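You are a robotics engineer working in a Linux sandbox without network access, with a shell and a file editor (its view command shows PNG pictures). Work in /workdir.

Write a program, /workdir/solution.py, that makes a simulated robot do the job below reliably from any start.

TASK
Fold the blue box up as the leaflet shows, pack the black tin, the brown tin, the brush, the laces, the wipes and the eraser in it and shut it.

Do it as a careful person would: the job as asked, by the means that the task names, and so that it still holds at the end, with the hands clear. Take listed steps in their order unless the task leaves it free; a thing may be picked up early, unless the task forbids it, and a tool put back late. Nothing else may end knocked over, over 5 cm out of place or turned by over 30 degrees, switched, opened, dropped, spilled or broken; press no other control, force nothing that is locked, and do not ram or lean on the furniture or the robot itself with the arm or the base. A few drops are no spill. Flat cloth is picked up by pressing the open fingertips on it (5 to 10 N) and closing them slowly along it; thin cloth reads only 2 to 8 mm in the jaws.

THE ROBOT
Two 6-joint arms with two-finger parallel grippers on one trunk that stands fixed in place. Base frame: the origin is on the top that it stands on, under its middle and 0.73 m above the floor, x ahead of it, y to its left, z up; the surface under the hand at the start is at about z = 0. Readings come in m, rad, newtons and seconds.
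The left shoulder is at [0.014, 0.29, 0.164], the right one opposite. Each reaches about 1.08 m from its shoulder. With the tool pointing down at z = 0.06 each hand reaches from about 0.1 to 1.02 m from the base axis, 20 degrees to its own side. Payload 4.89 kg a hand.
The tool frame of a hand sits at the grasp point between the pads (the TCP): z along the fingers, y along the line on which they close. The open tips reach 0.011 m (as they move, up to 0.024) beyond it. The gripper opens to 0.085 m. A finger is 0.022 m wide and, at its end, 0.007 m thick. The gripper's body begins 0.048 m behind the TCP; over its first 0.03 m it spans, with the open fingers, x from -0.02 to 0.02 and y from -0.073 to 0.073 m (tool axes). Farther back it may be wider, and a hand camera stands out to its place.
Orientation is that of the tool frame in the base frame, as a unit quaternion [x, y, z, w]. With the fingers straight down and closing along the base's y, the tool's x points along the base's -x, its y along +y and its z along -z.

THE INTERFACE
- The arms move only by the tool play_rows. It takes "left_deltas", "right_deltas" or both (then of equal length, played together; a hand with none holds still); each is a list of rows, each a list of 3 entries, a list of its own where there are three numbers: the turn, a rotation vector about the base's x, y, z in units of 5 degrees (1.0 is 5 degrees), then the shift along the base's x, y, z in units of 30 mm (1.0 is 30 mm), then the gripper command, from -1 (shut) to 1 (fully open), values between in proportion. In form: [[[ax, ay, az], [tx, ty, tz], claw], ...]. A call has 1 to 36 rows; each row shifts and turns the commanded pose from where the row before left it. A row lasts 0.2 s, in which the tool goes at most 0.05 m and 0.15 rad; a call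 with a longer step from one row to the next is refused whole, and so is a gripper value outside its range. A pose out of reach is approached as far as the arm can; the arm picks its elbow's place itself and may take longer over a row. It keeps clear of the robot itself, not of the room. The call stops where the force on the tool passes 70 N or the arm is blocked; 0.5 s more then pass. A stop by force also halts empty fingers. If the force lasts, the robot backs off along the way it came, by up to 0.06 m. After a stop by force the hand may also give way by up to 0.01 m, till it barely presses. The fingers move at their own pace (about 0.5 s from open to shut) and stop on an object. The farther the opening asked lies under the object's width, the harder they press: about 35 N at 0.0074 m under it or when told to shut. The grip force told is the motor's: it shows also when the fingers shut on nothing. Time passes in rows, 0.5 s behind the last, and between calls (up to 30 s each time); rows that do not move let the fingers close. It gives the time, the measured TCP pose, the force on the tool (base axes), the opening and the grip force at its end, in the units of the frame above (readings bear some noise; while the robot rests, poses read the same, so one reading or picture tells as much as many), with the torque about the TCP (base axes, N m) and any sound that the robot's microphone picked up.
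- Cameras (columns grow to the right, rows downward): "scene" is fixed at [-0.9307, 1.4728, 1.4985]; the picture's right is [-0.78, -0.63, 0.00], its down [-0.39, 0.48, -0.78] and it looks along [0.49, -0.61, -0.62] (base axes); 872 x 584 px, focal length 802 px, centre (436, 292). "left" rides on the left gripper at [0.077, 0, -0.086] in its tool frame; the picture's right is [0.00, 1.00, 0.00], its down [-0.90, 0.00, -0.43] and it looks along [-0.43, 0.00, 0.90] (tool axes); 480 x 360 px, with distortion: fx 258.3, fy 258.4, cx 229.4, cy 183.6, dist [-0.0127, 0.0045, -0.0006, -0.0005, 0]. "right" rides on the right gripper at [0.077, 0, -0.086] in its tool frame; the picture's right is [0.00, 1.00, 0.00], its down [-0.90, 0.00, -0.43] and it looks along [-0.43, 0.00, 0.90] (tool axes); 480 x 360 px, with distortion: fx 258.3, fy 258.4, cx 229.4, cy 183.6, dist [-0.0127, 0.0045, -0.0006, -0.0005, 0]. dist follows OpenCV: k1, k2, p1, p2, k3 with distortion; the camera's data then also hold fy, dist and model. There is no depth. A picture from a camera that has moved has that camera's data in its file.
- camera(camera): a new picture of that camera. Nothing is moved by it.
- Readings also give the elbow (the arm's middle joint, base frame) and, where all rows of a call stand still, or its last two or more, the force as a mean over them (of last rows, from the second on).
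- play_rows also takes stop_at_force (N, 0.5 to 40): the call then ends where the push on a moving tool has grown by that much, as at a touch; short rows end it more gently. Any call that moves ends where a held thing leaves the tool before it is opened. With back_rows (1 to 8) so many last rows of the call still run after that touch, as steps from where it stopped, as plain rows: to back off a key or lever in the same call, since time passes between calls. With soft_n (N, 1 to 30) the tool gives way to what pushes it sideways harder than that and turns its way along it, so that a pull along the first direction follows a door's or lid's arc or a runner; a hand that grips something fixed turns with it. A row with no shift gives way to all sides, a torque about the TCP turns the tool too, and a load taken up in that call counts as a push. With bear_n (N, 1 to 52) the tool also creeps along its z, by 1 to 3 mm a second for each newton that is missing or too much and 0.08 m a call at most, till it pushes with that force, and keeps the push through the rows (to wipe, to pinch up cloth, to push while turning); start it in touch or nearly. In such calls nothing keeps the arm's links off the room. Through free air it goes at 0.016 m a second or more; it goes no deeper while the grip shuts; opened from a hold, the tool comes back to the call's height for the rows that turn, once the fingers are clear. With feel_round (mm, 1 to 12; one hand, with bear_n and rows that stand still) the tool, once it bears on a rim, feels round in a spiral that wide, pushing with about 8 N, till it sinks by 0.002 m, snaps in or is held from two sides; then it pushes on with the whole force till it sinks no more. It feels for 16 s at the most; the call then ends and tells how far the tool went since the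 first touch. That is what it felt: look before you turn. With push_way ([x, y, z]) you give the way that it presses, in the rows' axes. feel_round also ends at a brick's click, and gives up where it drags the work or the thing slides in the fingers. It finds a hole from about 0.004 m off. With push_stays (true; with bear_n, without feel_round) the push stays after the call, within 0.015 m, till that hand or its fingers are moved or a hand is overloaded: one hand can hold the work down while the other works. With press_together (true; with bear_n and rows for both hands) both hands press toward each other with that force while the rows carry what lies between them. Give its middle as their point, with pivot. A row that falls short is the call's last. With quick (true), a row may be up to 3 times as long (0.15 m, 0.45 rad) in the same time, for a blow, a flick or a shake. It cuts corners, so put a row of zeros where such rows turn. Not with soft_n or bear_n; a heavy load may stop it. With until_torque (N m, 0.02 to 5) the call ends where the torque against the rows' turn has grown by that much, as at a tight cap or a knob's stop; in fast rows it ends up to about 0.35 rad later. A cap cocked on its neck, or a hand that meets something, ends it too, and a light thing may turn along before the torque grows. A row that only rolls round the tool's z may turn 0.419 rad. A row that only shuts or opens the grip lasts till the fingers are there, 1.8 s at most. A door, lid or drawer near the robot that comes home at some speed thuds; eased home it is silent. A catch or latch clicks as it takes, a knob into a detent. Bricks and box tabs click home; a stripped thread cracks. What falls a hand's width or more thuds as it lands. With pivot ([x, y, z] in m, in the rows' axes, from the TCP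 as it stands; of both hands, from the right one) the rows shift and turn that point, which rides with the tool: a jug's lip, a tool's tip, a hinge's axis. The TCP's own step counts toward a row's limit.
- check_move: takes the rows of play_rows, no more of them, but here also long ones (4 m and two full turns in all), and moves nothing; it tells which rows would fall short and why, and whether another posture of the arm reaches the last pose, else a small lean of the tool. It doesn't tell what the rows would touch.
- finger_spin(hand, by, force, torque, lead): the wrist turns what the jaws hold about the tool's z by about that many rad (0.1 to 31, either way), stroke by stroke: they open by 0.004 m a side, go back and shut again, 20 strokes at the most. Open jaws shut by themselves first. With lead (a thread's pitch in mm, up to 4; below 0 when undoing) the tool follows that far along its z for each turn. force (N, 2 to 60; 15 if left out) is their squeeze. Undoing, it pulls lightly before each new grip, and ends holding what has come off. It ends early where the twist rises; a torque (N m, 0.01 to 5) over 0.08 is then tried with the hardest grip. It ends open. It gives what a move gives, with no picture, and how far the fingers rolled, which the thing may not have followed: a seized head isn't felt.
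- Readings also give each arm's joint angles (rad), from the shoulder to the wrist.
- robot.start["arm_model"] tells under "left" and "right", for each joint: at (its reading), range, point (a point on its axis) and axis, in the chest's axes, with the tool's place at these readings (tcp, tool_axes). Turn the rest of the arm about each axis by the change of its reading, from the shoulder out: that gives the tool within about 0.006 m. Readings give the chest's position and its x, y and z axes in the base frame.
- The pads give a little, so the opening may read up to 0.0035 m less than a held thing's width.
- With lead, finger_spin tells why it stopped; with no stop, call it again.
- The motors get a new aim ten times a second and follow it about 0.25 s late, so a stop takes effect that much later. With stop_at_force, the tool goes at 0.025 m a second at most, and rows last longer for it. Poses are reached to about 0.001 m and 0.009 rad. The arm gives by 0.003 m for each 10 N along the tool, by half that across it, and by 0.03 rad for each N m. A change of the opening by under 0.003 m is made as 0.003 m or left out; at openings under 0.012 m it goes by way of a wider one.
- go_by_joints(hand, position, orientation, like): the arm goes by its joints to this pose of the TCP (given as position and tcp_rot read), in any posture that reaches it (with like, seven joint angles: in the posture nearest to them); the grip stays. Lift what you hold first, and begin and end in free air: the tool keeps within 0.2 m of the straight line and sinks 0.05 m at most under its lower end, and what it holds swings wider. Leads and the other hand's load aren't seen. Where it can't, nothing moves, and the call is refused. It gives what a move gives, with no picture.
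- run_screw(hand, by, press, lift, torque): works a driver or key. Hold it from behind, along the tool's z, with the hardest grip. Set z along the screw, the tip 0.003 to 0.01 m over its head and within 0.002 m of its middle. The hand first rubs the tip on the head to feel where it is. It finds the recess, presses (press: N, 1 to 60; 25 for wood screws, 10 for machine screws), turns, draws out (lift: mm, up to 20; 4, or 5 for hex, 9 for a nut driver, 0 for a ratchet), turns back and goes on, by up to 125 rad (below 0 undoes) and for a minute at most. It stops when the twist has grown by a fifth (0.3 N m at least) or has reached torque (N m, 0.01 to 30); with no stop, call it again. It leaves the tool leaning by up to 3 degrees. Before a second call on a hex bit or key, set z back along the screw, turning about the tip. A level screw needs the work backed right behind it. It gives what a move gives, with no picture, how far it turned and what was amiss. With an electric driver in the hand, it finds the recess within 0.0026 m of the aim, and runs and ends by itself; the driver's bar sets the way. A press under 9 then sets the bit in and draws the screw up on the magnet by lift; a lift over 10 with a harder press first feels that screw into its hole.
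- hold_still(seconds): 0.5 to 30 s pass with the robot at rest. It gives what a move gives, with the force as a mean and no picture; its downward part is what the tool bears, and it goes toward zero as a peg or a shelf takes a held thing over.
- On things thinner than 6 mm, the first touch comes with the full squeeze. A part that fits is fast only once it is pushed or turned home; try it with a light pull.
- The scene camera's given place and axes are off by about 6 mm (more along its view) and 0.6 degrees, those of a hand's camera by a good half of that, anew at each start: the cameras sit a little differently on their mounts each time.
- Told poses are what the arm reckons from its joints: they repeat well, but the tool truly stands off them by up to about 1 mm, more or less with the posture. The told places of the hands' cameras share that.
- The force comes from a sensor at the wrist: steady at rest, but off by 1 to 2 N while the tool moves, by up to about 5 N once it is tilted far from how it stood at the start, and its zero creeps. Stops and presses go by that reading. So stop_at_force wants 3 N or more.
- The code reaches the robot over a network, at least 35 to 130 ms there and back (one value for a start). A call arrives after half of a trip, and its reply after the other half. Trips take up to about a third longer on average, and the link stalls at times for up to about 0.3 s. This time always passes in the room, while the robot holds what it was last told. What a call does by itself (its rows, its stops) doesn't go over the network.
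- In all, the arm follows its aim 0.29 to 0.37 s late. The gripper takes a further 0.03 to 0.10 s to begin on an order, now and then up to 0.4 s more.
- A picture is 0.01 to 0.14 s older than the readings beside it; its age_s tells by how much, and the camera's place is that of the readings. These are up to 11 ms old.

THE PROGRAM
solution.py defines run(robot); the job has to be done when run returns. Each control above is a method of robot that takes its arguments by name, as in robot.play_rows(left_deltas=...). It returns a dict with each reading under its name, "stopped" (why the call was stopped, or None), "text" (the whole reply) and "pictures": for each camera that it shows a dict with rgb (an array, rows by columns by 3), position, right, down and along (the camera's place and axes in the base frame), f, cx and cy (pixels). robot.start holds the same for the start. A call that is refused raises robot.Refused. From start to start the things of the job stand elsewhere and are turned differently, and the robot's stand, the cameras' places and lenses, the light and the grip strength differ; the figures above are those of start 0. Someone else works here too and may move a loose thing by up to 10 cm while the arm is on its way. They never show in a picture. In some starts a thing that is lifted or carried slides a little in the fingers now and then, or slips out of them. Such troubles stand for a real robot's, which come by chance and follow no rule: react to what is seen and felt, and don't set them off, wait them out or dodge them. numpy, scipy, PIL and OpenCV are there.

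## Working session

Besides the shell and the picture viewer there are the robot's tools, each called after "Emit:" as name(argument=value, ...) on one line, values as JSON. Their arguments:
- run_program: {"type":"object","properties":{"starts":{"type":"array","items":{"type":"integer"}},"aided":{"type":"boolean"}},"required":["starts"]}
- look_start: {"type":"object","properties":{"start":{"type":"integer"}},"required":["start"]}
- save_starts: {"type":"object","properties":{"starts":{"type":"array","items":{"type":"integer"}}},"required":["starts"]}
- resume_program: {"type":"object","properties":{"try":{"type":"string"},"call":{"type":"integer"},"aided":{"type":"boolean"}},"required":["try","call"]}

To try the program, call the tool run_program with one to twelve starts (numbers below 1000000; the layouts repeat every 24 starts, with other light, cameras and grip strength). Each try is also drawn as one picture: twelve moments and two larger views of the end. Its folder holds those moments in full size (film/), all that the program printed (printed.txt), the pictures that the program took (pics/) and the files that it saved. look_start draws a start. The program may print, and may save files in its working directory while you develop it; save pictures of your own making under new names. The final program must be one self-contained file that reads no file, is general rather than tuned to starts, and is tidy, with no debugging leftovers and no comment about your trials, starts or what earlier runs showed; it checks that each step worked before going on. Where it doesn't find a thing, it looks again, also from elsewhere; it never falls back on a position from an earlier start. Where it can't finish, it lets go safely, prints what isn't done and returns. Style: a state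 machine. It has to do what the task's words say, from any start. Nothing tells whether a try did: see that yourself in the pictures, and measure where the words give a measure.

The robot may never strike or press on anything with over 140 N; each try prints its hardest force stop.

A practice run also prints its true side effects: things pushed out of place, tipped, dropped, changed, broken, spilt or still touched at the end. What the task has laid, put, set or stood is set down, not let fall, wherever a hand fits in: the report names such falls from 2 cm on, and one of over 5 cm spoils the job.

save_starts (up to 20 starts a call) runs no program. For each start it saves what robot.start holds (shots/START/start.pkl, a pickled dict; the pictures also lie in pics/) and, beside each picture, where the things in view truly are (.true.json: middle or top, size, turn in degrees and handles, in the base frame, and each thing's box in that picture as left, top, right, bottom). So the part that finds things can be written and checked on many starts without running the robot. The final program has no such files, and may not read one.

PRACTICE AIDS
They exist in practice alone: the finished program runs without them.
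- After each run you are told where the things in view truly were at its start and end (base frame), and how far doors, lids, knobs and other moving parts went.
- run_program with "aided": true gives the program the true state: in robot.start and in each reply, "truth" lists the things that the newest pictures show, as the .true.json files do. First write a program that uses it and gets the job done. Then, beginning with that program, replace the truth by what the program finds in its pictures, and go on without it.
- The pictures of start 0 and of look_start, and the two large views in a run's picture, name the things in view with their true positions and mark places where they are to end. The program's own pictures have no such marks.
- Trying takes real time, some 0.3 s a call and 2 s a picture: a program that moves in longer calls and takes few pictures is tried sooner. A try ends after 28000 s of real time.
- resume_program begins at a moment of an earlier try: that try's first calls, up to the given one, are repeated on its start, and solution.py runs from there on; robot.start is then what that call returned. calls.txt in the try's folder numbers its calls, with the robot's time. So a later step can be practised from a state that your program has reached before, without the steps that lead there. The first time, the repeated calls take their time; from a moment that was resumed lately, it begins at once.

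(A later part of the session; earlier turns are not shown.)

```bash
cd /workdir && cat src/f_cell.py
```

```text
# ---------------------------------------------------------------------------------------------
# Moving about, looking and carrying.

TABLE = (-0.05, -0.58), (0.56, 0.45)
SURVEY = [("A", (0.13, 0.2), -90, 0.4, 10), ("B", (0.2, -0.15), 90, 0.42, 10), ("A", (0.27, 0.17), -180, 0.44, 5),
          ("B", (0.25, -0.38), 90, 0.46, 20), ("B", (0.15, 0.1), 0, 0.42, 25), ("B", (0.2, 0.05), 180, 0.4, 0)]
SEARCH = [("B", (0.33, -0.38), 90, 0.33), ("B", (0.16, -0.2), 0, 0.33), ("B", (0.36, -0.12), 0, 0.33),
          ("B", (0.03, -0.2), 90, 0.33), ("B", (0.24, -0.48), 45, 0.33)]


class Cell(Rig):
    """The robot among the things on the table."""

    def __init__(self, robot):
        super().__init__(robot)
        self.room = Room()
        self.mounts = {hand: np.zeros(6) for hand in "AB"}
        self.doubted = False

    def doubt(self, condition, complaint):
        """Complain of what a glance shows, unless a closer look has just been taken on its account."""
        self.doubted = not condition and not self.doubted
        self.require(not self.doubted, complaint)

    def is_at(self, hand, pose):
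        return self.aim[hand].apart(pose) < 0.007 and self.aim[hand].width == pose.width

    def travel(self, hand, goal, make_way=True):
        """Take a hand through free air to a pose."""
        if self.is_at(hand, goal):
            return
        room, start = self.room.but(barred=()), self.aim[hand].like(goal)
        still = self.aim[other(hand)]

        def gap_of(way, floor):
            steps = self.steps({hand: way}, 0.025, 12.0)
            return room.least_gap(steps[::3] + steps[1::3] + steps[2::3], floor, still)

        enough = min(0.012, room.gap(still, **{hand: start}), max(room.gap(still, **{hand: goal}), LEAST)) - 0.002
        ways = list(routes(hand, start, goal))
        for _ in range(4):
            way, gap = best_of(ways, gap_of, enough)
            if gap < min(enough - 0.004, LEAST):
                break
            if self.allows(hand, way):
                self.go(**{hand: way}, rest=1, carrying=room.load is not None)
                return self.sync(hand)
            ways = [w for w in ways if w is not way]
        if not make_way:
            raise NoWay(f"the {self.side[hand]} hand finds no free way", **{hand: goal})
        self.step_aside(other(hand), self.steps({hand: ways[0]}, 0.05, 30.0), make_way=False)
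        self.travel(hand, goal, make_way=False)

    def step_aside(self, hand, moments, make_way=True):
        """Take a hand to a rest that leaves room for the other hand's poses."""
        def gap_of(rest, _):
            return min(self.room.gap(poses[other(hand)], **{hand: rest}) for poses in moments)

        rests = [rest.but(width=self.aim[hand].width) for rest in RESTS[hand]]
        self.travel(hand, best_of(rests, gap_of, 0.03)[0], make_way)

    def approach(self, **poses):
        """Bring the hands to where a piece of work begins, and see that the box has stayed."""
        order = sorted(poses, key=lambda hand: -self.room.gap(self.aim[other(hand)], **{hand: poses[hand]}))
        for hands in (order, order[::-1], order):
            with suppress(NoWay):
                for hand in hands:
                    self.travel(hand, poses[hand])
            missed = {hand: pose for hand, pose in poses.items() if not self.is_at(hand, pose)}
            if not missed:
                return self.glance(order)
        raise NoWay("the hands are in each other's way", **missed)

    def glance(self, hands):
        seen = locate_carton([self.picture(hand) for hand in hands], [self.room.carton])
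        self.doubt(seen.apart(self.room.carton.place) < 0.011, "the box seems to have moved")

    def perform(self, work, gap):
        """Do a piece of work on the box."""
        box = self.room.carton.place
        self.require(gap > 0, "the hands have no room")
        moments = rehearse(work, box)
        for hand in "AB":
            if hand not in moments[-1]:
                self.step_aside(hand, moments)
        self.sounds = ""
        work(self, box)

    def picture(self, hand, level=0.0):
        """A view from where a hand is, of things that lie on a level."""
        picture = self.robot.camera(camera=self.side[hand])["pictures"][self.side[hand]]
        view = View(picture, self.mirror, hand, self.mounts[hand], robot_balls(self.aim, hand))
        view.position -= level * UP
        return view

    def look(self, hand, target, yaw, height, tilt=10.0):
        """A view of a point on the table, from about a direction and a height."""
        poses = [sighting(hand, (target[0] + x, target[1] + y), yaw + by, height + up, tilt + more)
                 for by in (0, 30, -30, 60, -60, 90, -90) for up in (0.0, 0.08)
                 for x, y in ((0, 0), (0.04, 0), (0, -0.05), (0, 0.05), (0.04, -0.1), (0.04, 0.1))
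                 for more in (0, 14, -14)]
        pose, _ = best_of(poses, lambda p, _: min(self.room.gap(**{hand: p}), sight_gap(hand, p, target)), 0.02)
        self.step_aside(other(hand), [{hand: pose}])
        self.travel(hand, pose)
        return self.picture(hand)

    def survey(self):
        """Find the box, the leaflet and the items, and the cameras' errors along the way."""
        self.go(**{hand: self.aim[hand].at_height(0.38) for hand in "AB"})
        self.go(A=sighting("A", (0.22, 0.2), 0, 0.52, 22), B=sighting("B", (0.22, -0.2), 0, 0.52, 22), rest=1)
        for _ in range(2):
            views = [self.picture(hand) for hand in "AB"]
            carton = find_carton(views, Carton(Place(0.2, 0.0, 0.0)), range(-180, 180, 4), 0.36)
            if abs(carton.place.yaw) <= 90:
                break
            self.set_sides(not self.mirrored)
        self.room = Room(carton=carton)
        views += [self.look(*sight) for sight in SURVEY]
        carton, share = fit_carton(views, carton, calibrate=True)
        self.require(share > 0.5, "the box is not found")
        self.room = find_items(views, Room(find_leaflet(views), carton), KINDS, (-0.05, -0.5), (0.52, 0.14))

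    def search(self, names):
        """Find items: where they were last seen, or else round about there, or else in views of the whole table."""
        last = {name: place for name, place in self.room.items.items() if name in names}
        self.room, retry = self.room.without(*names), self.room.retry
        askew = 30 * (retry % 3)
        for name, place in last.items():
            if name not in self.room.fallen:
                seen = self.find_near(self.look("B", place.xy, 90 - askew, 0.27), name, place)
                self.room = self.room.having({name: seen} if seen else {})
        for name, place in last.items():
            if name not in self.room.items:
                views = [self.look("B", place.xy, yaw - askew, 0.3) for yaw in (0, 90, 180)]
                self.room = find_items(views, self.room, [name], place.xy - 0.13, place.xy + 0.13, 1.1, tumbled=True)
        missing = [name for name in names if name not in self.room.items]
        if missing:
            sights = SURVEY + SEARCH + [("B", self.room.carton.place.xy, 90, 0.33)]
            views = [self.look(hand, target, yaw - askew, *rest) for hand, target, yaw, *rest in sights]
            self.room = find_items(views, self.room, missing, *TABLE, 1 - 0.06 * retry, tumbled=True)
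        self.require(set(names) <= set(self.room.items), "an item is not found")

    def see_box(self, shapes, panel="floor", height=0.33):
        """Look at the box from both ends, with a panel well in view, and note where it lies. Gives the views.

        The first of the shapes is the one expected.
        """
        box, hinge = shapes[0].place, PANELS[panel].hinge[1]
        self.note_box(shapes[0])
        views = [self.look("A", box.at(0.0, max(0.12, hinge - 0.04)), box.yaw - 90, height),
                 self.look("B", box.at(0.0, min(-0.03, hinge + 0.02)), box.yaw + 90, height)]
        self.note_box(shapes[0].moved(locate_carton(views, shapes)))
        return views

    def note_box(self, carton):
        """Note the box's place; what lies in it has gone along."""
        old, new = self.room.carton.place, carton.place
        inside = {name: new.frame(*old.local(place.at(0, 0))[:2], place.yaw - old.yaw)
                  for name, place in self.room.items.items() if is_packed(self.room, name)}
        self.room = self.room.but(carton=carton).having(inside)

    def find_near(self, view, name, place):
        """Where an item lies that is expected at a place; None if it is not there."""
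        def near(spot):
            return find_items([view], self.room, [name], spot.xy - 0.03, spot.xy + 0.03, 0.7).items.get(name)

        seen = near(place)
        if seen and seen.apart(place, 0.0) > 0.02:
            seen = near(seen)
        return seen and replace(seen, yaw=place.yaw + (0.0 if KINDS[name].round else wrap(seen.yaw - place.yaw, 180)))

    def see_item(self, name, place):
        """Look for an item from where hand B hovers over it."""
        level = self.room.without(name).level(self.room.kinds[name], place)
        return self.find_near(self.picture("B", level), name, place)

    def holds(self):
        grasp = self.room.load
        return grasp is not None and abs(self.opening("B") - grasp.span + 0.001) < 0.005

    def take(self, name, grasp):
        """Pick an item up; gives where it lay."""
        place = self.room.items[name]
        self.travel("B", grasp.around(place).backed(HOVER))
        seen = self.see_item(name, place)
        stayed = bool(seen) and seen.apart(place, 0.03) < 0.012
        self.doubt(stayed, "it seems to have moved")
        place = seen if stayed else place
        around = grasp.around(place).shifted(UP * self.room.without(name).level(grasp.kind, place))
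        if not self.allows("B", [around, around.shifted(UP * 0.04)]):
            raise NoWay("it is out of reach", B=around)
        self.go(B=around.backed(0.03))
        self.sync("B")
        self.go(B=around, step=0.005, guard=8)
        self.grip("B", grasp.span - 0.012)
        self.room = self.room.without(name).but(load=grasp)
        self.require(self.holds(), "it is not in the fingers")
        self.go(B=self.aim["B"].shifted(UP * 0.04), step=0.02, carrying=True)
        return place

    def put(self, name, place):
        """Set the carried item down, and see where it lies."""
        grasp = self.room.load
        level = self.room.level(grasp.kind, place)
        down = grasp.pose(place, level).opened(self.aim["B"].width)
        self.travel("B", down.shifted(UP * (0.07 if level else 0.04)))
        self.require(self.holds(), "it has slipped out")
        try:
            self.go(B=down, step=0.005, guard=6, carrying=True)
        except Bump:
            self.require(self.measured("B").point[2] - down.point[2] < 0.008, "something lies under it")
        self.require(self.holds(), "it has slipped out")
        self.grip("B", grasp.span + 0.005)
        self.room = self.room.but(load=None, fallen=self.room.fallen - {name}).having({name: place})
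        self.go(B=self.aim["B"].shifted(UP * HOVER), step=0.02)
        self.grip("B", min(OPEN, grasp.span + 0.03))
        seen = self.see_item(name, place)
        self.require(seen, "it is not seen where it was set down")
        self.room = self.room.having({name: seen})

    def carry(self, name, grasp, goal):
        """Take an item to a place.

        If it cannot be set down there it goes back; if it is lost, it lies about under the hand.
        """
        start = self.room.items[name]
        self.step_aside("A", [{"B": grasp.pose(start.toward(goal, part), HOVER)} for part in np.linspace(0, 1, 5)])
        try:
            start = self.take(name, grasp)
            self.put(name, goal)
        except Trouble:
            if self.holds():
                with suppress(Trouble):
                    self.go(B=self.aim["B"].at_height(ABOVE), carrying=True)
                    self.put(name, start)
            if self.room.load:
                under = Place(*self.aim["B"].point[:2], 0.0)
                self.room = self.room.having({name: under}).but(fallen=self.room.fallen | {name})
            raise

    def push(self, name, work, spot):
        """Push an item to about a spot, and see where it has gone."""
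        self.perform(work, ENOUGH)
        self.room = self.room.having({name: spot})
        self.search([name])

    def let_go_all(self):
        """Set down what is carried, loosen the fingers and take the hands up."""
        play = 0.012 if self.room.load else 0.05
        if self.holds():
            with suppress(Trouble):
                self.go(B=self.aim["B"].at_height(0.004), step=0.005, guard=6)
        self.room = self.room.but(load=None)
        self.wait(0.5)
        self.sync("A", "B")
        for hand in "AB":
            with suppress(Trouble):
                if self.opening(hand) > self.aim[hand].width + 0.001:
                    self.grip(hand, min(OPEN, self.opening(hand) + play))
                back = self.aim[hand].backed(0.03)
                if back.point[2] < 0.17:
                    self.go(**{hand: [back, back.at_height(max(back.point[2], 0.14))]}, step=0.015)
```

```bash
cd /workdir && sed -n 1,470p src/d_plans.py
```

```text
# ---------------------------------------------------------------------------------------------
# The hands' work on the box. Each piece is a procedure that runs on the robot or as a rehearsal.
# Creases spring back, so they are bent well beyond their angle and kept there for a while.

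ENOUGH, LEAST = 0.01, 0.003
ABOVE = 0.1
SET_TIME = 8.0
GENTLE = 0.007
SIDE_GIVE = 0.0003


class Rehearsal:
    """Stands in for the robot, and notes the poses that a piece of work goes through."""

    def __init__(self):
        self.aim, self.moments = {}, []

    def go(self, step=None, rest=None, guard=None, **ways):
        ways = {hand: [way] if isinstance(way, Pose) else list(way) for hand, way in ways.items()}
        count = max(map(len, ways.values()))
        for leg in {0, count // 2, count - 1} if count > 3 else range(count):
            self.aim = {**self.aim, **{hand: way[min(leg, len(way) - 1)] for hand, way in ways.items()}}
            self.moments.append(self.aim)
        self.aim = {**self.aim, **{hand: way[-1] for hand, way in ways.items()}}

    approach = go

    def travel(self, hand, pose):
        self.go(**{hand: pose})

    def grip(self, hand, width):
        self.go(**{hand: self.aim[hand].opened(width)})

    def bear(self, hand, pose, _):
        self.go(**{hand: pose})

    def heard(self, _):
        return True

    def measured(self, hand):
        return self.aim[hand]

    def opening(self, hand):
        return self.aim[hand].width

    def force(self, hand):
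        return np.zeros(3)

    def ignore(self, *_):
        pass

    sync = wait = require = ignore


def rehearse(work, box):
    rehearsal = Rehearsal()
    work(rehearsal, box)
    return rehearsal.moments


def facing(hand, box, degrees):
    """A hand's yaw, given against the box, within the range of its last joint."""
    middle = 45 if hand == "B" else -45
    return box.yaw + middle + wrap(degrees - middle)


def lift_off(rig, hand):
    rig.go(**{hand: rig.aim[hand].at_height(ABOVE)})


def hold_down(rig, hand, pose, brace=(0.0, 0.0, 0.0)):
    """Press the card onto the table with both fingertips, with no sideways force but that to brace it with."""
    rig.go(**{hand: pose.at_height(0.015)})
    rig.sync(hand)
    free, down = rig.force(hand), pose.at_height(-0.01)
    rig.go(**{hand: down}, step=0.006, rest=1)
    push = rig.force(hand) - free
    rig.require(push[2] > 10, "the card is not held down")
    rig.go(**{hand: down.shifted(SIDE_GIVE * (push + brace) * (1, 1, 0))}, rest=1)


def pinch(rig, hand, pose, shut=0.0):
    """Come down over a wall and shut the fingers on it. A hard grip would lift the front wall's tabs."""
    rig.go(**{hand: pose.backed(0.04)})
    rig.sync(hand)
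    rig.go(**{hand: pose}, step=0.015, guard=20)
    rig.grip(hand, shut)
    rig.require(0.001 < rig.opening(hand) - shut < 0.006, "the card is not in the fingers")


def let_go(rig, hand, width):
    rig.grip(hand, width)
    back = rig.aim[hand].backed(0.04)
    rig.go(**{hand: [back, back.at_height(max(ABOVE, back.point[2]))]})


def pusher(hand, box, hinge, outward):
    """Poses of the shut fingers, by their face toward a hinge: out from it, height and lean."""
    yaw = facing(hand, box, hinge.yaw - box.yaw + 180 * outward)
    return lambda out, height, lean=0.0: Pose(hinge.at(out, 0.0, height), yaw, hinge.way(0) * lean, 0.0,
                                              (-FINGER_HALF if outward else FINGER_HALF, 0.0))


@dataclass(frozen=True)
class Crease:
    """How to bend a flat panel: its length, how hard (m) and how far its edge is prised up, and
    at what radius and to what angle it is then pushed."""
    panel: str
    length: float
    squeeze: float
    prised: int
    radius: float
    top: float


def prise(rig, hand, at, crease):
    """Press on the edge of a flat panel and take it up along its arc, till a finger fits under it."""
    start, radius = crease.length + 0.006, crease.length - crease.squeeze
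    rig.go(**{hand: at(start, 0.007, -3)})
    rig.sync(hand)
    rig.go(**{hand: at(start, 0.0025, -3)}, step=0.003)
    rig.go(**{hand: at(start, -0.0012, -3)}, step=0.0005, rest=1)
    table = rig.measured(hand).point[2]
    rig.require(table < 0.0022, "the finger stands on the card")
    rig.go(**{hand: [at(start, table + 0.0006, -3), at(radius, table + 0.0006, -3)]}, step=0.003)
    way = [arc(radius, angle) for angle in range(5, crease.prised + 1, 5)]
    rig.go(**{hand: [at(out, up + table - 0.001, -3) for out, up in way]}, step=0.01)
    rig.wait(2.0)
    rig.go(**{hand: [at(start, way[-1][1] + 0.004, -3), at(start, 0.004, -3)]}, step=0.01)


def fold_panel(rig, box, crease, hand, along, outward, depth, aside, twist, lean):
    """One hand holds the card down while the other turns a flat panel up and over."""
    panel, holder = PANELS[crease.panel], other(hand)
    hinge = box.frame(*panel.hinge, panel.out)
    at = pusher(hand, box, hinge.frame(0.0, along), outward)
    hold = Pose(hinge.at(-depth, aside, ABOVE), facing(holder, box, panel.out + twist), hinge.way(180) * lean, 0.06)
    rig.approach(**{holder: hold, hand: at(crease.length + 0.006, ABOVE, -3)})
    hold_down(rig, holder, hold, 4.0 * hinge.way(0))
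    prise(rig, hand, at, crease)
    edge = [arc(crease.length, angle) for angle in range(20, 81, 10)]
    rig.go(**{hand: [at(out + CARD / 2, max(0.004, up - 0.014)) for out, up in edge]}, step=0.01)
    way = [at(crease.radius * c + CARD / 2 * s, crease.radius * s + CARD / 2 * (1 - c))
           for c, s in (arc(1.0, angle) for angle in np.linspace(90, crease.top, 7))]
    rig.go(**{hand: way}, step=0.01)
    rig.wait(SET_TIME)
    clear = crease.length * (0.5 if crease.top > 120 else 0.9)
    rig.go(**{hand: way[::-1] + [at(clear, crease.length - 0.012), at(clear, ABOVE)]}, step=0.02)
    lift_off(rig, holder)


def panel_folds(crease, alongs, depths, offs=(0.0, 0.03, -0.03)):
    return [partial(fold_panel, crease=crease, hand=hand, along=along, outward=outward, depth=depth, aside=along + off,
                    twist=twist, lean=lean)
            for twist, lean in ((0, 10), (180, 10), (0, -6)) for off in offs for depth in depths
            for along in alongs for outward in (True, False) for hand in "AB"]


def side_folds(panel):
    return panel_folds(Crease(panel, 0.053, 0.006, 40, 0.0395, 138), (0.0, 0.03, -0.03, 0.055, -0.055, 0.068, -0.068),
                       (0.157, 0.19, 0.23, 0.13))


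def wing_folds(panel, along):
    return panel_folds(Crease(panel, 0.045, 0.006, 40, 0.033, 160), (0.0, along), (0.142, 0.17))


def inner_wall_folds():
    return panel_folds(Crease("wall top", 0.0577, 0.0047, 50, 0.041, 106), (0.0, 0.025, -0.025, 0.088),
                       (0.185, 0.155, 0.13, 0.11), (0.0, 0.03, -0.03, -0.05))


def flap_folds():
    return panel_folds(Crease("flap", 0.045, 0.006, 40, 0.033, 104), (-0.03, -0.055, 0.0), (0.128, 0.15))


def side_pinch(hand, box, sx, y, lean=0.0, flip=0, slant=8.0):
    """The open hand over a side wall that slants outward."""
    yaw = facing(hand, box, (90 if hand == "B" else -90) + flip)
    return Pose(box.at(sx * (FLOOR_X + 0.0005 * slant), y, 0.03), yaw,
                box.way(0) * slant * sx + box.way(90) * lean, 0.04)


def front_pinch(hand, box, x, flip=0):
    """The open hand over the finished front wall."""
    return Pose(box.at(x, -0.083, 0.035), facing(hand, box, flip), width=0.03)


def inner_pinch(hand, box, x, flip=0):
    """The open hand over the inner wall, while the front wall still lies flat."""
    return Pose(box.at(x, -0.146, 0.029), facing(hand, box, flip), width=0.075)


def fold_ear(rig, box, sx, sy, lean, away):
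    """One hand keeps the side wall upright while the other turns its ear in."""
    hand, top = ("A", 157) if sy > 0 else ("B", 152)
    holder = other(hand)

    def at(angle, gap=0.0):
        c, s = arc(1.0, angle)
        off = CARD / 2 + gap + 0.013 * abs(c) + FINGER_HALF * abs(s)
        return Pose(box.at(sx * (0.111 - 0.036 * s + off * c), sy * (0.0835 + 0.036 * c + off * s), 0.028),
                    box.yaw - 90 * sy, box.way(90) * sy * lean * max(0.0, angle - 60) / 90)

    hold = side_pinch(holder, box, sx, -sy * 0.055, -sy * away)
    rig.approach(**{holder: hold.backed(0.07), hand: at(0, 0.012).at_height(ABOVE)})
    pinch(rig, holder, hold)
    for start in (0, -20, -40):
        rig.go(**{hand: at(start, 0.012).at_height(0.065)})
        with suppress(Bump):
            rig.go(**{hand: at(start, 0.012)}, step=0.015, guard=12)
            break
    else:
        raise Trouble("the fingers do not get behind the ear")
    rig.sync(hand)
    rig.go(**{hand: [at(a) for a in np.linspace(start, top, 12)]}, step=0.012)
    rig.wait(SET_TIME)
    rig.go(**{hand: [at(a) for a in np.linspace(top, 75, 5)] + [at(75).at_height(ABOVE)]}, step=0.02)
    let_go(rig, holder, hold.width)


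def ear_folds(sx, sy):
    return [partial(fold_ear, sx=sx, sy=sy, lean=lean, away=away)
            for lean, away in ((12, 0), (0, 12), (12, 12), (20, 6))]


def floor_hold(box, x, lean):
    return Pose(box.at(x, 0.048, ABOVE), box.yaw - 90, box.way(90) * lean, 0.03)


def raise_front_wall(rig, box, x, lean):
    """Take the inner wall and lead it along the front wall's arc."""
    def at(angle, z, width=0.0):
        out, up = arc(0.0595, angle)
        return Pose(box.at(x, -FLOOR_Y - out, z + up), box.yaw, width=width)

    hold = floor_hold(box, x, lean)
    rig.approach(A=hold, B=at(0, ABOVE, 0.075))
    hold_down(rig, "A", hold)
    pinch(rig, "B", at(0, 0.029, 0.075))
    rig.go(B=[at(a, 0.017) for a in range(10, 91, 10)], step=0.01)
    rig.wait(SET_TIME)
    rig.grip("B", 0.075)
    rig.go(B=rig.aim["B"].at_height(0.14))
    lift_off(rig, "A")


def lock_front_wall(rig, box, x, lean):
    """Roll the inner wall over the ears, squeeze it to the front wall and press its tabs home."""
    def inner(y, z):
        return Pose(box.at(-0.02, y, z), box.yaw, width=0.03, offset=(0.0, 0.015))

    def outer(width):
        return Pose(box.at(-0.02, max(-0.0895, -0.083 - width / 2), 0.017 + width / 2), box.yaw, width=width,
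                    offset=(0.0, -width / 2))

    def on_top(y, z):
        return Pose(box.at(0.075, y, z), box.yaw - 180, box.way(0) * 20)

    def ease(pose):
        """The creases yield slowly: go on only when they have followed."""
        rig.go(B=pose, step=0.002, rest=2)
        for _ in range(5):
            if rig.force("B")[2] > 12 or rig.opening("B") > pose.width + 0.004:
                rig.wait(1.5)

    def press(y, depth, seconds):
        rig.go(A=on_top(y, 0.066), rest=1)
        rig.sync("A")
        rig.bear("A", on_top(y, 0.057), depth * (UP + 0.17 * box.way(0)))
        rig.wait(seconds)
        rig.go(A=on_top(y, 0.066), step=0.01)

    hold = floor_hold(box, x, lean)
    rig.approach(A=hold, B=inner(-0.165, 0.14))
    hold_down(rig, "A", hold)
    rig.go(B=inner(-0.165, 0.085))
    rig.sync("B")
    rig.go(B=[inner(-0.1, 0.088), inner(-0.075, 0.088), inner(-0.064, 0.078), inner(-0.061, 0.066)], step=0.008)
    for z in (0.058, 0.051, 0.044, 0.038, 0.032):
        ease(inner(-0.061, z))
    for width in (0.026, 0.022, 0.018, 0.014, GENTLE):
        ease(outer(width))
    rig.require(rig.opening("B") < 0.012, "the inner wall is not against the front wall")
    lift_off(rig, "A")
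    rig.go(A=[Pose(box.at(0.1, 0.06, ABOVE), box.yaw - 180), on_top(-0.08, ABOVE)])
    for y in (-0.08, -0.078, -0.082):
        press(y, 0.016, 2.0)
        if rig.heard("click"):
            break
        rig.grip("B", 0.0)
        rig.grip("B", GENTLE)
    press(-0.0775, 0.019, SET_TIME)
    lift_off(rig, "A")
    rig.require(rig.heard("click"), "the tabs have not clicked home")
    let_go(rig, "B", 0.03)


def front_works(work):
    return [partial(work, x=x, lean=lean) for x in (0.0, 0.025, -0.025) for lean in (14, 22)]


def raise_back_wall(rig, box):
    """Push the back ears in, on which the wall would catch, and lift the wall by the lid's flap."""
    def at_ear(x, y, z):
        return Pose(box.at(x, y, z), box.yaw, offset=(0.0, -0.013))

    def flap(angle, width=0.0):
        lean = min(angle, 40)
        return Pose(box.at(0.0, FLOOR_Y + arc(0.2175, angle)[0] - arc(0.025, lean)[1],
                           CARD / 2 + arc(0.2175, angle)[1] + arc(0.025, lean)[0]), box.yaw, box.way(-90) * lean, width)

    for x in (0.066, -0.066):
        rig.go(A=[at_ear(x, 0.115, 0.08), at_ear(x, 0.115, 0.035)])
        rig.go(A=[at_ear(x, 0.076, 0.035), at_ear(x, 0.1, 0.035), at_ear(x, 0.1, 0.08)], step=0.008)
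    rig.go(A=[at_ear(0.0, 0.12, 0.15), flap(0, 0.07).at_height(0.15)])
    pinch(rig, "A", flap(0, 0.07))
    rig.go(A=[flap(a) for a in range(5, 76, 5)], step=0.02)
    rig.wait(3.0)
    rig.go(A=[flap(a) for a in range(70, 44, -5)], step=0.02)
    rig.grip("A", 0.07)
    rig.go(A=rig.aim["A"].backed(0.04))


def shut_lid(rig, box, tilt, raised, short):
    """Push the lid over, tuck the flap in and press the lid down. A lid that is bent is short of its full reach."""
    def behind(y, z):
        return Pose(box.at(0.0, y, z), box.yaw, box.way(0) * tilt, offset=(0.0, -0.013))

    def on_lid(angle, along, width=0.0):
        c, s = arc(1.0, angle)
        return Pose(box.at(0.0, FLOOR_Y - along * s + 0.002 * c, 0.0545 + along * c + 0.002 * s), box.yaw,
                    box.way(90) * np.interp(angle, [0, 10, 70], [0, 20, 33]), width,
                    (0.0, -width / 2 - np.interp(angle, [0, 20, 55], [0.013, 0.009, 0.0])))

    def tucker(y, z):
        return Pose(box.at(0.0, y, z), box.yaw + 90, box.way(-90) * 6 + box.way(0) * tilt, 0.0, (-FINGER_HALF, 0.0))

    hold = front_pinch("B", box, 0.04)
    along = 0.148 - short
    rig.approach(B=hold.at_height(ABOVE), A=behind(0.24, 0.26) if raised else behind(0.115, ABOVE))
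    pinch(rig, "B", hold, GENTLE)
    if not raised:
        raise_back_wall(rig, box)
    rig.go(A=[behind(0.24, 0.22), behind(0.325, 0.18), behind(0.325, 0.075)])
    edge = [arc(0.2165 - short, angle) for angle in range(25, 91, 5)]
    rig.go(A=[behind(FLOOR_Y + out + 0.002, up - 0.014) for out, up in edge], step=0.02)
    rig.go(A=[on_lid(a, along) for a in range(5, 31, 5)], step=0.02)
    rig.grip("B", hold.width)
    rig.go(B=[hold.at_height(0.07), tucker(-0.125, 0.085)])
    rig.go(A=[on_lid(a, along) for a in range(35, 71, 5)], step=0.02)
    rig.go(A=[on_lid(71, along - width / 2, width) for width in (0.015, 0.03, 0.045, 0.06, 0.075)]
           + [on_lid(73, 0.068, 0.075)], step=0.01, rest=1)
    rig.go(B=[tucker(-0.105, 0.07), tucker(-0.09, 0.066), tucker(-0.078, 0.061), tucker(-0.073, 0.06)],
           step=0.005, rest=2)
    rig.go(A=rig.aim["A"].shifted(-0.014 * UP), B=tucker(-0.078, 0.06), step=0.002, rest=2)
    rig.go(B=[tucker(-0.1, 0.07), tucker(-0.11, 0.11)], step=0.01)
    rig.go(B=[tucker(-0.044, 0.11), tucker(-0.044, 0.085)])
    rig.go(B=tucker(-0.044, 0.056), step=0.004, rest=2)
    rig.wait(5.0)
    rig.go(A=rig.aim["A"].backed(0.08), B=tucker(-0.044, 0.13))


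def lid_works(carton):
    """The ways to shut the lid, from where it stands."""
    raised, short = carton.angle("back wall") > 25, 0.03 * (carton.angle("lid") > 30)
    return [partial(shut_lid, tilt=tilt, raised=raised, short=short) for tilt in (0, 6, 12)]


def drag_box(rig, box, goal, hand, hold, shut):
    """Take the box by a wall and slide it to a place."""
    start = hold(hand, box)
    rig.approach(**{hand: start.backed(0.07)})
    pinch(rig, hand, start, shut)
    rig.go(**{hand: [hold(hand, box.toward(goal, part)).opened(shut) for part in np.linspace(0.125, 1, 8)]},
           step=0.015, rest=1)
    let_go(rig, hand, start.width)


def drags(carton, goal):
    """The ways to slide the box, by the walls that stand."""
    holds = []
    for sx, side in ((1, "far side"), (-1, "near side")):
        if carton.angle(side) > 60:
            slant = 8.0 if carton.angle(side) < 85 else 0.0
            holds += [(partial(side_pinch, sx=sx, y=y, slant=slant), 0.0) for y in (0.0, 0.045, -0.045)]
    if carton.angle("wall top") > 60:
        holds += [(partial(front_pinch, x=x), GENTLE) for x in (0.0, 0.04, -0.04)]
    if carton.angle("inner wall") > 35 and carton.angle("front wall") < 15:
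        holds += [(partial(inner_pinch, x=x), 0.0) for x in (0.0, 0.04, 0.085, -0.04)]
    return [partial(drag_box, goal=goal, hand=hand, hold=partial(hold, flip=flip), shut=shut)
            for hold, shut in holds for flip in (0, 180) for hand in "BA"]


# ---------------------------------------------------------------------------------------------
# Carrying the items.

HOVER = 0.075
KNUCKLE = 0.007
PARK = Place(0.37, -0.37, 0.0)
CLOSE = 0.16


def reaching_gap(room, place, poses, floor):
    """The clearance for hand B's poses at a place, the lowest first. In the box, the balls overstate its knuckles."""
    tips, spare = hand_balls(poses[0])[:4], KNUCKLE * room.encloses(place)
    return min((room.distance(tips[:, :3]) - tips[:, 3]).min(),
               room.least_gap([{"B": pose} for pose in poses], floor - spare) + spare)


@dataclass(frozen=True)
class Grasp:
    """A way for hand B to hold an item: turned against it, and leaning about the closing axis."""
    kind: Kind
    twist: float
    lean: float = 0.0
    play: float = 0.024

    @property
    def span(self):
        return self.kind.width if self.kind.round or self.twist % 180 == 0 else self.kind.length

    def pose(self, place, rise=0.0):
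        """The hand, shut on the item."""
        ahead, aside = arc(1.0, self.lean)
        z = max(self.kind.height - 0.004 - 0.008 * ahead, 0.003 + FINGER_HALF * abs(aside)) + rise
        way = place.way(self.twist)
        point = place.at(0, 0, z) - 0.008 * aside * way
        return unwound("B", Pose(point, place.yaw + self.twist, way * self.lean, self.span))

    def around(self, place):
        """The hand, open round the item."""
        return self.pose(place).opened(min(OPEN, self.span + self.play))

    def balls(self, pose):
        """The balls of the item, in the hand at a pose."""
        frame = Place(pose.point[0], pose.point[1], pose.yaw - self.twist)
        x, y = self.kind.length / 2 - 0.011, self.kind.width / 2 - 0.011
        return np.array([(*frame.at(i * x, j * y, pose.point[2]), 0.012) for i in (-1, 0, 1) for j in (-1, 1)])

    def taking_gap(self, room, place, floor=-1.0):
        pose = self.around(place)
        poses = [pose, pose.backed(0.035), pose.backed(HOVER), pose.shifted(UP * 0.045)]
        return reaching_gap(room, place, poses, floor)

    def setting_gap(self, room, place, rise, floor=-1.0):
        pose = self.pose(place, rise).opened(self.span + 0.006)
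        return reaching_gap(room, place, [pose, pose.shifted(UP * 0.03), pose.shifted(UP * HOVER)], floor)

    def into(self, slot):
        """The ways round in which the item can be set into a slot from this grasp."""
        kind = self.kind
        if abs(self.lean) > 24 or not kind.round and (self.twist % 180 != 0) != kind.by_ends:
            return []
        return [slot.frame(0.0, 0.0, flip - self.twist * kind.round) for flip in (0, 180)]


def grasps(kind):
    """All ways to hold an item, the plainest first."""
    twists = range(0, 360, 30) if kind.round else (0, 180, 90, 270) if kind.length < 0.07 else (0, 180)
    leans = [0] + [sign * lean for lean in (12, 24, 34, 42) for sign in (1, -1)]
    return [Grasp(kind, twist, lean, play) for lean in leans for play in (0.024, 0.014) for twist in twists]


def try_slot(rig, box, grasp, flip):
    pose = grasp.pose(grasp.into(box.frame(*astuple(grasp.kind.slot)))[flip], CARD)
    rig.go(B=[pose, pose.shifted(UP * HOVER)])
```

```bash
cd /workdir && sed -n 470,738p src/d_plans.py; cat src/b_things.py
```

```text
def packings(kind):
    return [partial(try_slot, grasp=Grasp(kind, 90 * kind.by_ends), flip=flip) for flip in (0, 1)]


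def inside_gap(box, kind, place):
    """How far an item stays within the part of the floor that the lid's flaps leave free."""
    return -block_distance(box.local(kind.rim(place)), (-0.098, -0.07, -1.0), (0.098, 0.081, 1.0)).max()


def is_packed(room, name):
    """Whether an item has been set down in the box."""
    return (room.carton.angle("wall top") > 60 and name not in room.fallen
            and inside_gap(room.carton.place, room.kinds[name], room.items[name]) > -0.003)


def free_slot(room, name):
    """An item's slot in the box, or the nearest one that has room, or else one on top of the others."""
    kind, box, others = room.kinds[name], room.carton.place, room.without(name).but(carton=None)
    reach = (kind.length if kind.by_ends else kind.width) / 2 + 0.014

    def gap_of(slot, _):
        hand = slot.frame(0.0, 0.0, 90 * kind.by_ends)
        fingers = [hand.at(x, y, 0.01) for x in (-FINGER_HALF, 0.0, FINGER_HALF) for y in (-reach, reach)]
        return min(inside_gap(box, kind, slot), others.distance(np.r_[kind.rim(slot), fingers]).min())

    usual = box.frame(*astuple(kind.slot))
    slots = itertools.product(np.arange(-0.08, 0.081, 0.004), np.arange(-0.056, 0.065, 0.004), (0.0, 90.0))
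    slot, gap = best_of([usual] + sorted((box.frame(*slot) for slot in slots), key=usual.apart), gap_of, 0.004)
    return slot if gap > 0.001 else box.frame(0.0, 0.005, kind.slot.yaw)


def packing_gap(room, grasp, slot, floor):
    """The hand's clearance from all but the items, whose slots leave room for it."""
    return grasp.setting_gap(room.but(items={}), slot, CARD, floor)


def packing(room, name):
    """The grasp and the slot for packing an item from where it lies; None where there is no room for that."""
    def gap_of(choice, floor):
        grasp, slot = choice
        gap = grasp.taking_gap(room.without(name), room.items[name], max(floor, LEAST))
        return gap if gap <= max(floor, LEAST) else min(gap, packing_gap(room, grasp, slot, floor))

    slot = free_slot(room, name)
    choices = [(grasp, way) for grasp in grasps(room.kinds[name]) for way in grasp.into(slot)]
    choice, gap = best_of(room.varied(choices), gap_of, 0.006)
    return choice if gap > LEAST else None


def when_packing(room, course, name):
    """The room as it will be when an item's turn comes."""
    box = course[name].place
    before = itertools.takewhile(lambda earlier: earlier != name, KINDS)
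    return room.but(carton=course[name]).having({n: box.frame(*astuple(KINDS[n].slot)) for n in before})


def table_reach(room):
    """How far ahead there is sure to be table, by the things that stand on it."""
    reaches = [room.carton.rim()[:, 0].max()] + [place.x + 0.015 for place in room.items.values()]
    return max(reaches + [0.45 if room.leaflet and room.leaflet.x > 0.2 else 0.0])


def table_gap(points, far):
    """How far points stay within the part of the table that is the job's, which reaches ahead to x = far."""
    return -block_distance(points, (TABLE_BACK - 0.03, TABLE_SIDE, -1.0), (far, 1.0, 1.0)).max()


def is_close(room, place, names):
    return any(place.apart(room.items[name], 0.0) < CLOSE for name in names)


def parking(room, name, far, sweep, course, crowded=()):
    """The grasp and the spot for setting an item aside, not close to the crowded items; None where there is none."""
    kind, others, then = room.kinds[name], room.without(name), when_packing(room, course, name).without(name)
    gaps = {grasp: grasp.taking_gap(others, room.items[name], LEAST) for grasp in room.varied(grasps(kind))}
    takes = [grasp for grasp, gap in gaps.items() if gap > max(LEAST, min(0.007, max(gaps.values()) - 0.002))]
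    slot = free_slot(then, name)
    packs = [Grasp(kind, 90 * kind.by_ends + flip, lean) for lean in (0, 12, -12) for flip in (0, 180)]
    packs = [grasp for grasp in packs if any(packing_gap(then, grasp, way, 0.005) > 0.005 for way in grasp.into(slot))]
    spots = itertools.product(np.arange(0.02, far, 0.015), np.arange(TABLE_SIDE, 0.3, 0.015), (0, 90, 45, -45))
    spots = [spot for spot in itertools.starmap(Place, spots) if takes and not is_close(room, spot, crowded)]
    for spot in sorted(spots, key=partial(PARK.apart, lever=0.01)):
        rim = kind.rim(spot)
        if table_gap(rim, far) < 0 or sweep.distance(rim).min() < 0.02 or others.distance(rim).min() < 0.032:
            continue
        if any(grasp.taking_gap(then, spot, ENOUGH) > ENOUGH for grasp in packs):
            for grasp, goal in itertools.product(takes[:8], (spot, spot.frame(0.0, 0.0, 180))):
                if grasp.setting_gap(others, goal, 0.0, ENOUGH) > ENOUGH:
                    return grasp, goal
    return None


def nudge(rig, _, start, stroke):
    """Push an item along the table with the shut fingers."""
    rig.travel("B", start.backed(0.05))
    rig.go(B=start, step=0.01, guard=8)
    rig.go(B=start.shifted(stroke), step=0.008, guard=15)
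    rig.go(B=[start.shifted(0.9 * stroke), start.shifted(0.9 * stroke).backed(0.06)], step=0.02)


def nudging(room, name, far):
    """A push that takes an item to where the hand can grasp it, and that spot; None where there is none."""
    kind, place, others = room.kinds[name], room.items[name], room.without(name)

    def lying_gap(spot):
        rim = kind.rim(spot)
        card = np.linalg.norm(rim[:, None, :2] - room.carton.rim()[:, :2], axis=2).min()
        return min(others.distance(rim).min(), robot_distance(rim).min(), card, table_gap(rim, far + 0.03))

    for length, angle in itertools.product((0.04, 0.07, 0.1, 0.13, 0.16), range(0, 360, 30 if kind.round else 90)):
        way = place.way(angle)
        spot = place.frame(*arc(length, angle))
        if (min(lying_gap(place.toward(spot, part)) for part in np.linspace(0.2, 1, 5)) < min(ENOUGH, lying_gap(place))
                or not any(grasp.taking_gap(others, spot, ENOUGH) > ENOUGH for grasp in grasps(kind))):
            continue
        half = (kind.width if angle % 180 else kind.length) / 2
        leans = [heading(toward) * lean for lean in (15, 30, 42) for toward in range(0, 360, 30)]
        starts = [unwound("B", Pose(place.at(0, 0, 0.012) - (half + back) * way, place.yaw + angle + twist, lean))
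                  for lean in leans for back in (0.02, 0.03) for twist in (0, 180, 90, 270)]

        def gap_of(start, floor):
            gap = room.least_gap([{"B": start}, {"B": start.backed(0.02)}], floor) + 0.003
            work = partial(nudge, start=start, stroke=(length + 0.008) * way)
            return gap if gap <= floor else min(gap, others.least_gap(rehearse(work, None), floor))

        start, gap = best_of(room.varied(starts), gap_of, 0.008)
        if gap > 0.005:
            return partial(nudge, start=start, stroke=(length + 0.008) * way), spot
    return None


def neighbours(room, names):
    """The other loose items that lie close to the named ones, the closest first."""
    close = [name for name, place in room.items.items()
             if name not in names and not is_packed(room, name) and is_close(room, place, names)]
    return sorted(close, key=lambda name: room.items[name].apart(room.items[names[0]], 0.0))


def in_the_way(room, sweep, course):
    """The loose items that lie where the work will pass, or that cannot be packed from where they lie."""
    return [name for name, kind in room.kinds.items() if name in course and not is_packed(room, name) and (
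        sweep.distance(kind.rim(room.items[name])).min() < 0.012
        or not packing(when_packing(room, course, name), name))]


# ---------------------------------------------------------------------------------------------
# The order of the work, and where on the table each step is done.


@dataclass(frozen=True)
class Step:
    """A piece of work: its variants (or what gives them for a box), a good place for the box, the angles that
    it leaves (first that which shows that it worked), and whether the hands keep off the walls that stand."""
    variants: object
    place: Place
    angles: dict = field(default_factory=dict)
    aloof: bool = False

    def choice(self, room, carton):
        walls = carton.bent(dict.fromkeys(self.angles, 0.0)) if self.aloof else None
        variants = self.variants(carton) if callable(self.variants) else self.variants
        return choose(room.but(carton=walls), variants, carton.place)


MIDDLE, WINGS, FRONT = Place(0.2, 0.015, 8.0), Place(0.2, -0.06, 15.0), Place(0.22, -0.09, 0.0)
STEPS = {
    "far side": Step(side_folds("far side"), Place(0.14, 0.13, 5.0), {"far side": 79}, aloof=True),
    "near side": Step(side_folds("near side"), Place(0.2, 0.135, 10.0), {"near side": 79}, aloof=True),
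    "far back ear": Step(ear_folds(1, 1), MIDDLE, {"far back ear": 87}),
    "far front ear": Step(ear_folds(1, -1), MIDDLE, {"far front ear": 87}),
    "near back ear": Step(ear_folds(-1, 1), MIDDLE, {"near back ear": 87}),
    "near front ear": Step(ear_folds(-1, -1), MIDDLE, {"near front ear": 87}),
    "inner wall": Step(inner_wall_folds(), MIDDLE, {"inner wall": 56, "wall top": 2}, aloof=True),
    "front wall": Step(front_works(raise_front_wall), MIDDLE, {"front wall": 50, "wall top": 2, "inner wall": 25}),
    "tabs": Step(front_works(lock_front_wall), MIDDLE,
                 {"front wall": 90, "wall top": 90, "inner wall": 90, "far side": 89, "near side": 89}),
    "far wing": Step(wing_folds("far wing", -0.025), WINGS, {"far wing": 91}, aloof=True),
    "near wing": Step(wing_folds("near wing", 0.025), WINGS, {"near wing": 91}, aloof=True),
    "flap": Step(flap_folds(), FRONT, {"flap": 58}, aloof=True),
    **{name: Step(packings(kind), FRONT) for name, kind in KINDS.items()},
    "lid": Step(lid_works, FRONT, {"lid": 92, "back wall": 88, "flap": 88}),
}


def choose(room, variants, box):
    """The variant of a piece of work that has room at the box's place, and its clearance."""
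    return best_of(room.varied(variants), lambda work, floor: room.least_gap(rehearse(work, box), floor), ENOUGH)


def steps_gap(room, carton, names, floor=-1.0):
    """The clearance for some steps, all done where the box lies."""
    least = 1.0
    for name in names:
        angles = STEPS[name].angles
        for part in (0.25, 1.0, 1.6):
            rim = carton.bent(angles, part).rim()
            rim = rim[rim[:, 2] > 0.012]
            least = min([least, *room.distance(rim), *robot_distance(rim, WIDE_FOOT)])
        if least > floor:
            least = min(least, STEPS[name].choice(room, carton)[1])
        if least <= floor:
            break
        carton = carton.bent(angles)
    return least


def slide_gap(room, carton, goal):
    """The clearance for sliding the box to a place; it may stay as close to things as it starts."""
    gaps = [room.carton_gap(carton.moved(carton.place.toward(goal, part))) for part in np.linspace(0, 1, 6)]
    return min(min(gaps) + max(0.0, ENOUGH - gaps[0]), gaps[-1], choose(room, drags(carton, goal), carton.place)[1])


def workplace(room, carton, names):
    """A place for some steps that the box can be slid to."""
    def gap_of(place, floor):
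        gap = steps_gap(room, carton.moved(place), names, floor)
        return gap if gap <= floor or place == carton.place else min(gap, slide_gap(room, carton, place))

    near = STEPS[names[0]].place
    shifts = itertools.product((0, 0.01, -0.01, 0.02, -0.02, 0.035), (0, 0.015, -0.015, 0.03, -0.03), (0, 4, -4))
    places = sorted((Place(near.x + x, near.y + y, near.yaw + yaw) for x, y, yaw in shifts), key=near.apart)
    return best_of([carton.place] + places, gap_of, ENOUGH)[0]


def itinerary(room, names):
    """For each step in its order, the box as it is to lie before that step.

    A flat blank gives no hold, so the first panel is turned up where the blank lies.
    """
    room, carton, names, course, settled = room.bare(), room.carton, list(names), {}, None
    if not drags(carton, carton.place):
        first, _ = best_of([name for name in ("far side", "inner wall") if name in names],
                           lambda name, floor: steps_gap(room, carton, [name], floor), ENOUGH)
        names.sort(key=lambda name: name != first)
    for index, name in enumerate(names):
        if STEPS[name].place != settled and drags(carton, carton.place):
            settled = STEPS[name].place
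            carton = carton.moved(workplace(room, carton, [n for n in names[index:] if STEPS[n].place == settled]))
        course[name] = carton
        carton = carton.bent(STEPS[name].angles)
    return course


class Sweep:
    """The part of the table that the box and the hands will pass over."""

    def __init__(self, room, course):
        self.grid, room, carton = Grid((-0.2, -0.7), (0.7, 0.7), 0.005), room.bare(), room.carton
        free = np.ones(self.grid.xy.shape[:2], np.uint8)
        for name, before in course.items():
            if before.place != carton.place:
                drag, _ = choose(room, drags(carton, before.place), carton.place)
                self.mark(free, drag, carton, carton.moved(before.place))
            self.mark(free, STEPS[name].choice(room, before)[0], before)
            carton = before.bent(STEPS[name].angles)
        self.map = cv2.distanceTransform(free, cv2.DIST_L2, 5) * self.grid.cell

    def mark(self, free, work, *cartons):
        moments = rehearse(work, cartons[0].place)
        balls = np.concatenate([hand_balls(pose) for poses in moments for pose in poses.values()])
        low = balls[balls[:, 2] - balls[:, 3] < 0.035]
        points = [low[:, :3] + low[:, 3:] * heading(angle) for angle in range(0, 360, 45)]
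        cells = self.grid.cells(np.concatenate(points + [carton.rim() for carton in cartons]))
        cv2.fillConvexPoly(free, cv2.convexHull(np.int32(np.round(cells))), 0)

    def distance(self, points):
        return sample(self.map, self.grid.cells(points))


# ---------------------------------------------------------------------------------------------
# The things. The box's frame lies in the middle of its floor, with y toward the lid.

CARD = 0.003
FLOOR_X, FLOOR_Y = 0.1065, 0.0865


@dataclass(frozen=True)
class Panel:
    """A panel of the flat blank: it turns up about a hinge line, from which it lies toward out."""
    parent: str
    hinge: tuple
    out: float
    outline: tuple


def blank():
    def both(half):
        return tuple(half) + tuple((-x, y) for x, y in half[::-1])

    panels = {
        "floor": Panel("", (0, 0), 0, both([(0.1065, -0.0865), (0.1065, 0.0865)])),
        "front wall": Panel("floor", (0, -0.0865), -90, both([(0.1065, -0.1395), (0.1065, -0.0865)])),
        "wall top": Panel("front wall", (0, -0.1395), -90, both([(0.1032, -0.148), (0.1032, -0.138)])),
        "inner wall": Panel("wall top", (0, -0.1465), -90, both([
            (0.043, -0.1972), (0.045, -0.2002), (0.074, -0.2002), (0.076, -0.1972), (0.101, -0.1972),
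            (0.1032, -0.1465)])),
        "back wall": Panel("floor", (0, 0.0865), 90, both([(0.1065, 0.0865), (0.1065, 0.14)])),
        "lid": Panel("back wall", (0, 0.14), 90, both([(0.1016, 0.14), (0.1016, 0.303)])),
        "flap": Panel("lid", (0, 0.303), 90, both([(0.0973, 0.303), (0.0858, 0.348)])),
    }
    side = [(0.1065, -0.0835), (0.1595, -0.0835), (0.1595, 0.0835), (0.1065, 0.0835)]
    ear = [(0.11, 0.0835), (0.1576, 0.0835), (0.1576, 0.124), (0.1473, 0.1429), (0.11, 0.1429)]
    wing = [(0.1016, 0.1456), (0.1186, 0.1531), (0.1328, 0.1682), (0.143, 0.186), (0.1466, 0.201),
            (0.1466, 0.2793), (0.1016, 0.2968)]
    for name, sx, out in (("far", 1, 0), ("near", -1, 180)):
        panels[f"{name} side"] = Panel("floor", (sx * 0.1065, 0), out, tuple((sx * x, y) for x, y in side))
        panels[f"{name} wing"] = Panel("lid", (sx * 0.1016, 0.235), out, tuple((sx * x, y) for x, y in wing))
        for end, sy in (("front", -1), ("back", 1)):
            panels[f"{name} {end} ear"] = Panel(f"{name} side", (sx * 0.134, sy * 0.0835), sy * 90,
                                                tuple((sx * x, sy * y) for x, y in ear))
    return panels


PANELS = blank()


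@dataclass(frozen=True)
class Carton:
    """The box: where its floor lies, and how far each panel is turned up (degrees)."""
    place: Place
    angles: dict = field(default_factory=dict)

    def angle(self, name):
        return self.angles.get(name, 0.0)

    def bent(self, angles, part=1.0):
        """The box, with some panels turned to new angles, or a part of the way there."""
        turned = {name: (1 - part) * self.angle(name) + part * angle for name, angle in angles.items()}
        return Carton(self.place, {**self.angles, **turned})

    def moved(self, place):
        return Carton(place, self.angles)

    @cached_property
    def frames(self):
        """For each panel the rotation and the shift that take its flat coordinates into the room."""
        frames = {"floor": (turn(self.place.yaw), self.place.at(0, 0))}
        for name, panel in PANELS.items():
            if panel.parent:
                axes, origin = frames[panel.parent]
                bend = rotation(heading(panel.out - 90) * self.angle(name))
                hinge = np.array([*panel.hinge, CARD / 2])
                frames[name] = axes @ bend, origin + axes @ (hinge - bend @ hinge)
        return frames

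    def corners(self, name, z=CARD / 2):
        axes, origin = self.frames[name]
        return np.array([(*xy, z) for xy in PANELS[name].outline]) @ axes.T + origin

    def rim(self):
        """Points along the edges of all panels."""
        points = []
        for name in PANELS:
            corners = self.corners(name)
            for a, b in zip(corners, np.roll(corners, 1, axis=0)):
                points.append(np.linspace(a, b, math.ceil(np.linalg.norm(b - a) / 0.02), endpoint=False))
        return np.concatenate(points)

    def distance(self, points):
        """How far points are from the nearest panel that does not lie flat."""
        gaps = [np.full(len(points), 1.0)]
        for name, (axes, origin) in self.frames.items():
            if axes[2, 2] < 0.999 or abs(origin[2]) > 0.002:
                low, high = np.min(PANELS[name].outline, axis=0), np.max(PANELS[name].outline, axis=0)
                gaps.append(block_distance((points - origin) @ axes, (*low, 0.0), (*high, CARD)))
        return np.min(gaps, axis=0)


@dataclass(frozen=True)
class Kind:
    """A thing to pack: its size as it lies, its colour, its place in the box, whether it is taken by its ends,
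    and the least and the most of its top that has the colour."""
    length: float
    width: float
    height: float
    colour: str
    slot: Place
    by_ends: bool = False
    shares: tuple = (0.75, 1.0)

    @property
    def round(self):
        return self.length == self.width

    def likeness(self, share):
        """How well a share of the item's colour suits it, from 0 to 1."""
        least, most = self.shares
        return np.interp(share, (0.0, least, most, most + 0.4), (0.0, 1.0, 1.0, 0.0))

    def ways_to_lie(self):
        side = replace(self, width=self.height, height=self.width)
        if self.colour == "wood":
            side = replace(side, colour="bristles", shares=(0.35, 0.55))
        return [self] if self.round else [self, side]

    @cached_property
    def marks(self):
        """Points round the item (a tin: on its label's ring) in its own frame, and the outward normals there."""
        if self.round:
            normals = np.array([heading(a) for a in range(0, 360, 6)])
            return normals * 0.022, normals
        points, normals = [], []
        for side in range(4):
            out, along = (self.width, self.length) if side % 2 else (self.length, self.width)
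            for t in np.linspace(0.003 - along / 2, along / 2 - 0.003, round(along / 0.003)):
                points.append(turn(90 * side) @ (out / 2, t, 0.0))
                normals.append(heading(90 * side))
        return np.array(points), np.array(normals)

    def rim(self, place):
        """Points round the item, where it lies at a place."""
        points, normals = self.marks
        return place.at(0.0, 0.0, 0.01) + (normals * self.width / 2 if self.round else points) @ turn(place.yaw).T


KINDS = {
    "black tin": Kind(0.052, 0.052, 0.021, "metal", Place(-0.064, 0.028, 0.0)),
    "brown tin": Kind(0.052, 0.052, 0.021, "metal", Place(0.04, -0.039, 90.0)),
    "brush": Kind(0.092, 0.032, 0.023, "wood", Place(-0.04, -0.034, 0.0)),
    "laces": Kind(0.075, 0.030, 0.018, "red", Place(0.037, 0.036, 90.0)),
    "wipes": Kind(0.066, 0.044, 0.020, "green", Place(-0.008, 0.038, 90.0), by_ends=True),
    "eraser": Kind(0.052, 0.030, 0.018, "white", Place(0.075, 0.024, 90.0), by_ends=True),
}


def block_distance(points, low, high):
    beyond = np.maximum(np.array(low) - points, points - np.array(high))
    return np.linalg.norm(np.maximum(beyond, 0), axis=1) + np.minimum(beyond.max(axis=1), 0)


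def post_distance(points, x, y, radius, top):
    beyond = np.stack([np.hypot(points[:, 0] - x, points[:, 1] - y) - radius, points[:, 2] - top], axis=1)
    return np.linalg.norm(np.maximum(beyond, 0), axis=1) + np.minimum(beyond.max(axis=1), 0)


def item_distance(points, kind, place):
    if kind.round:
        return post_distance(points, place.x, place.y, kind.width / 2, kind.height)
    half = np.array([kind.length / 2, kind.width / 2, kind.height])
    return block_distance(place.local(points), -half, half)
```

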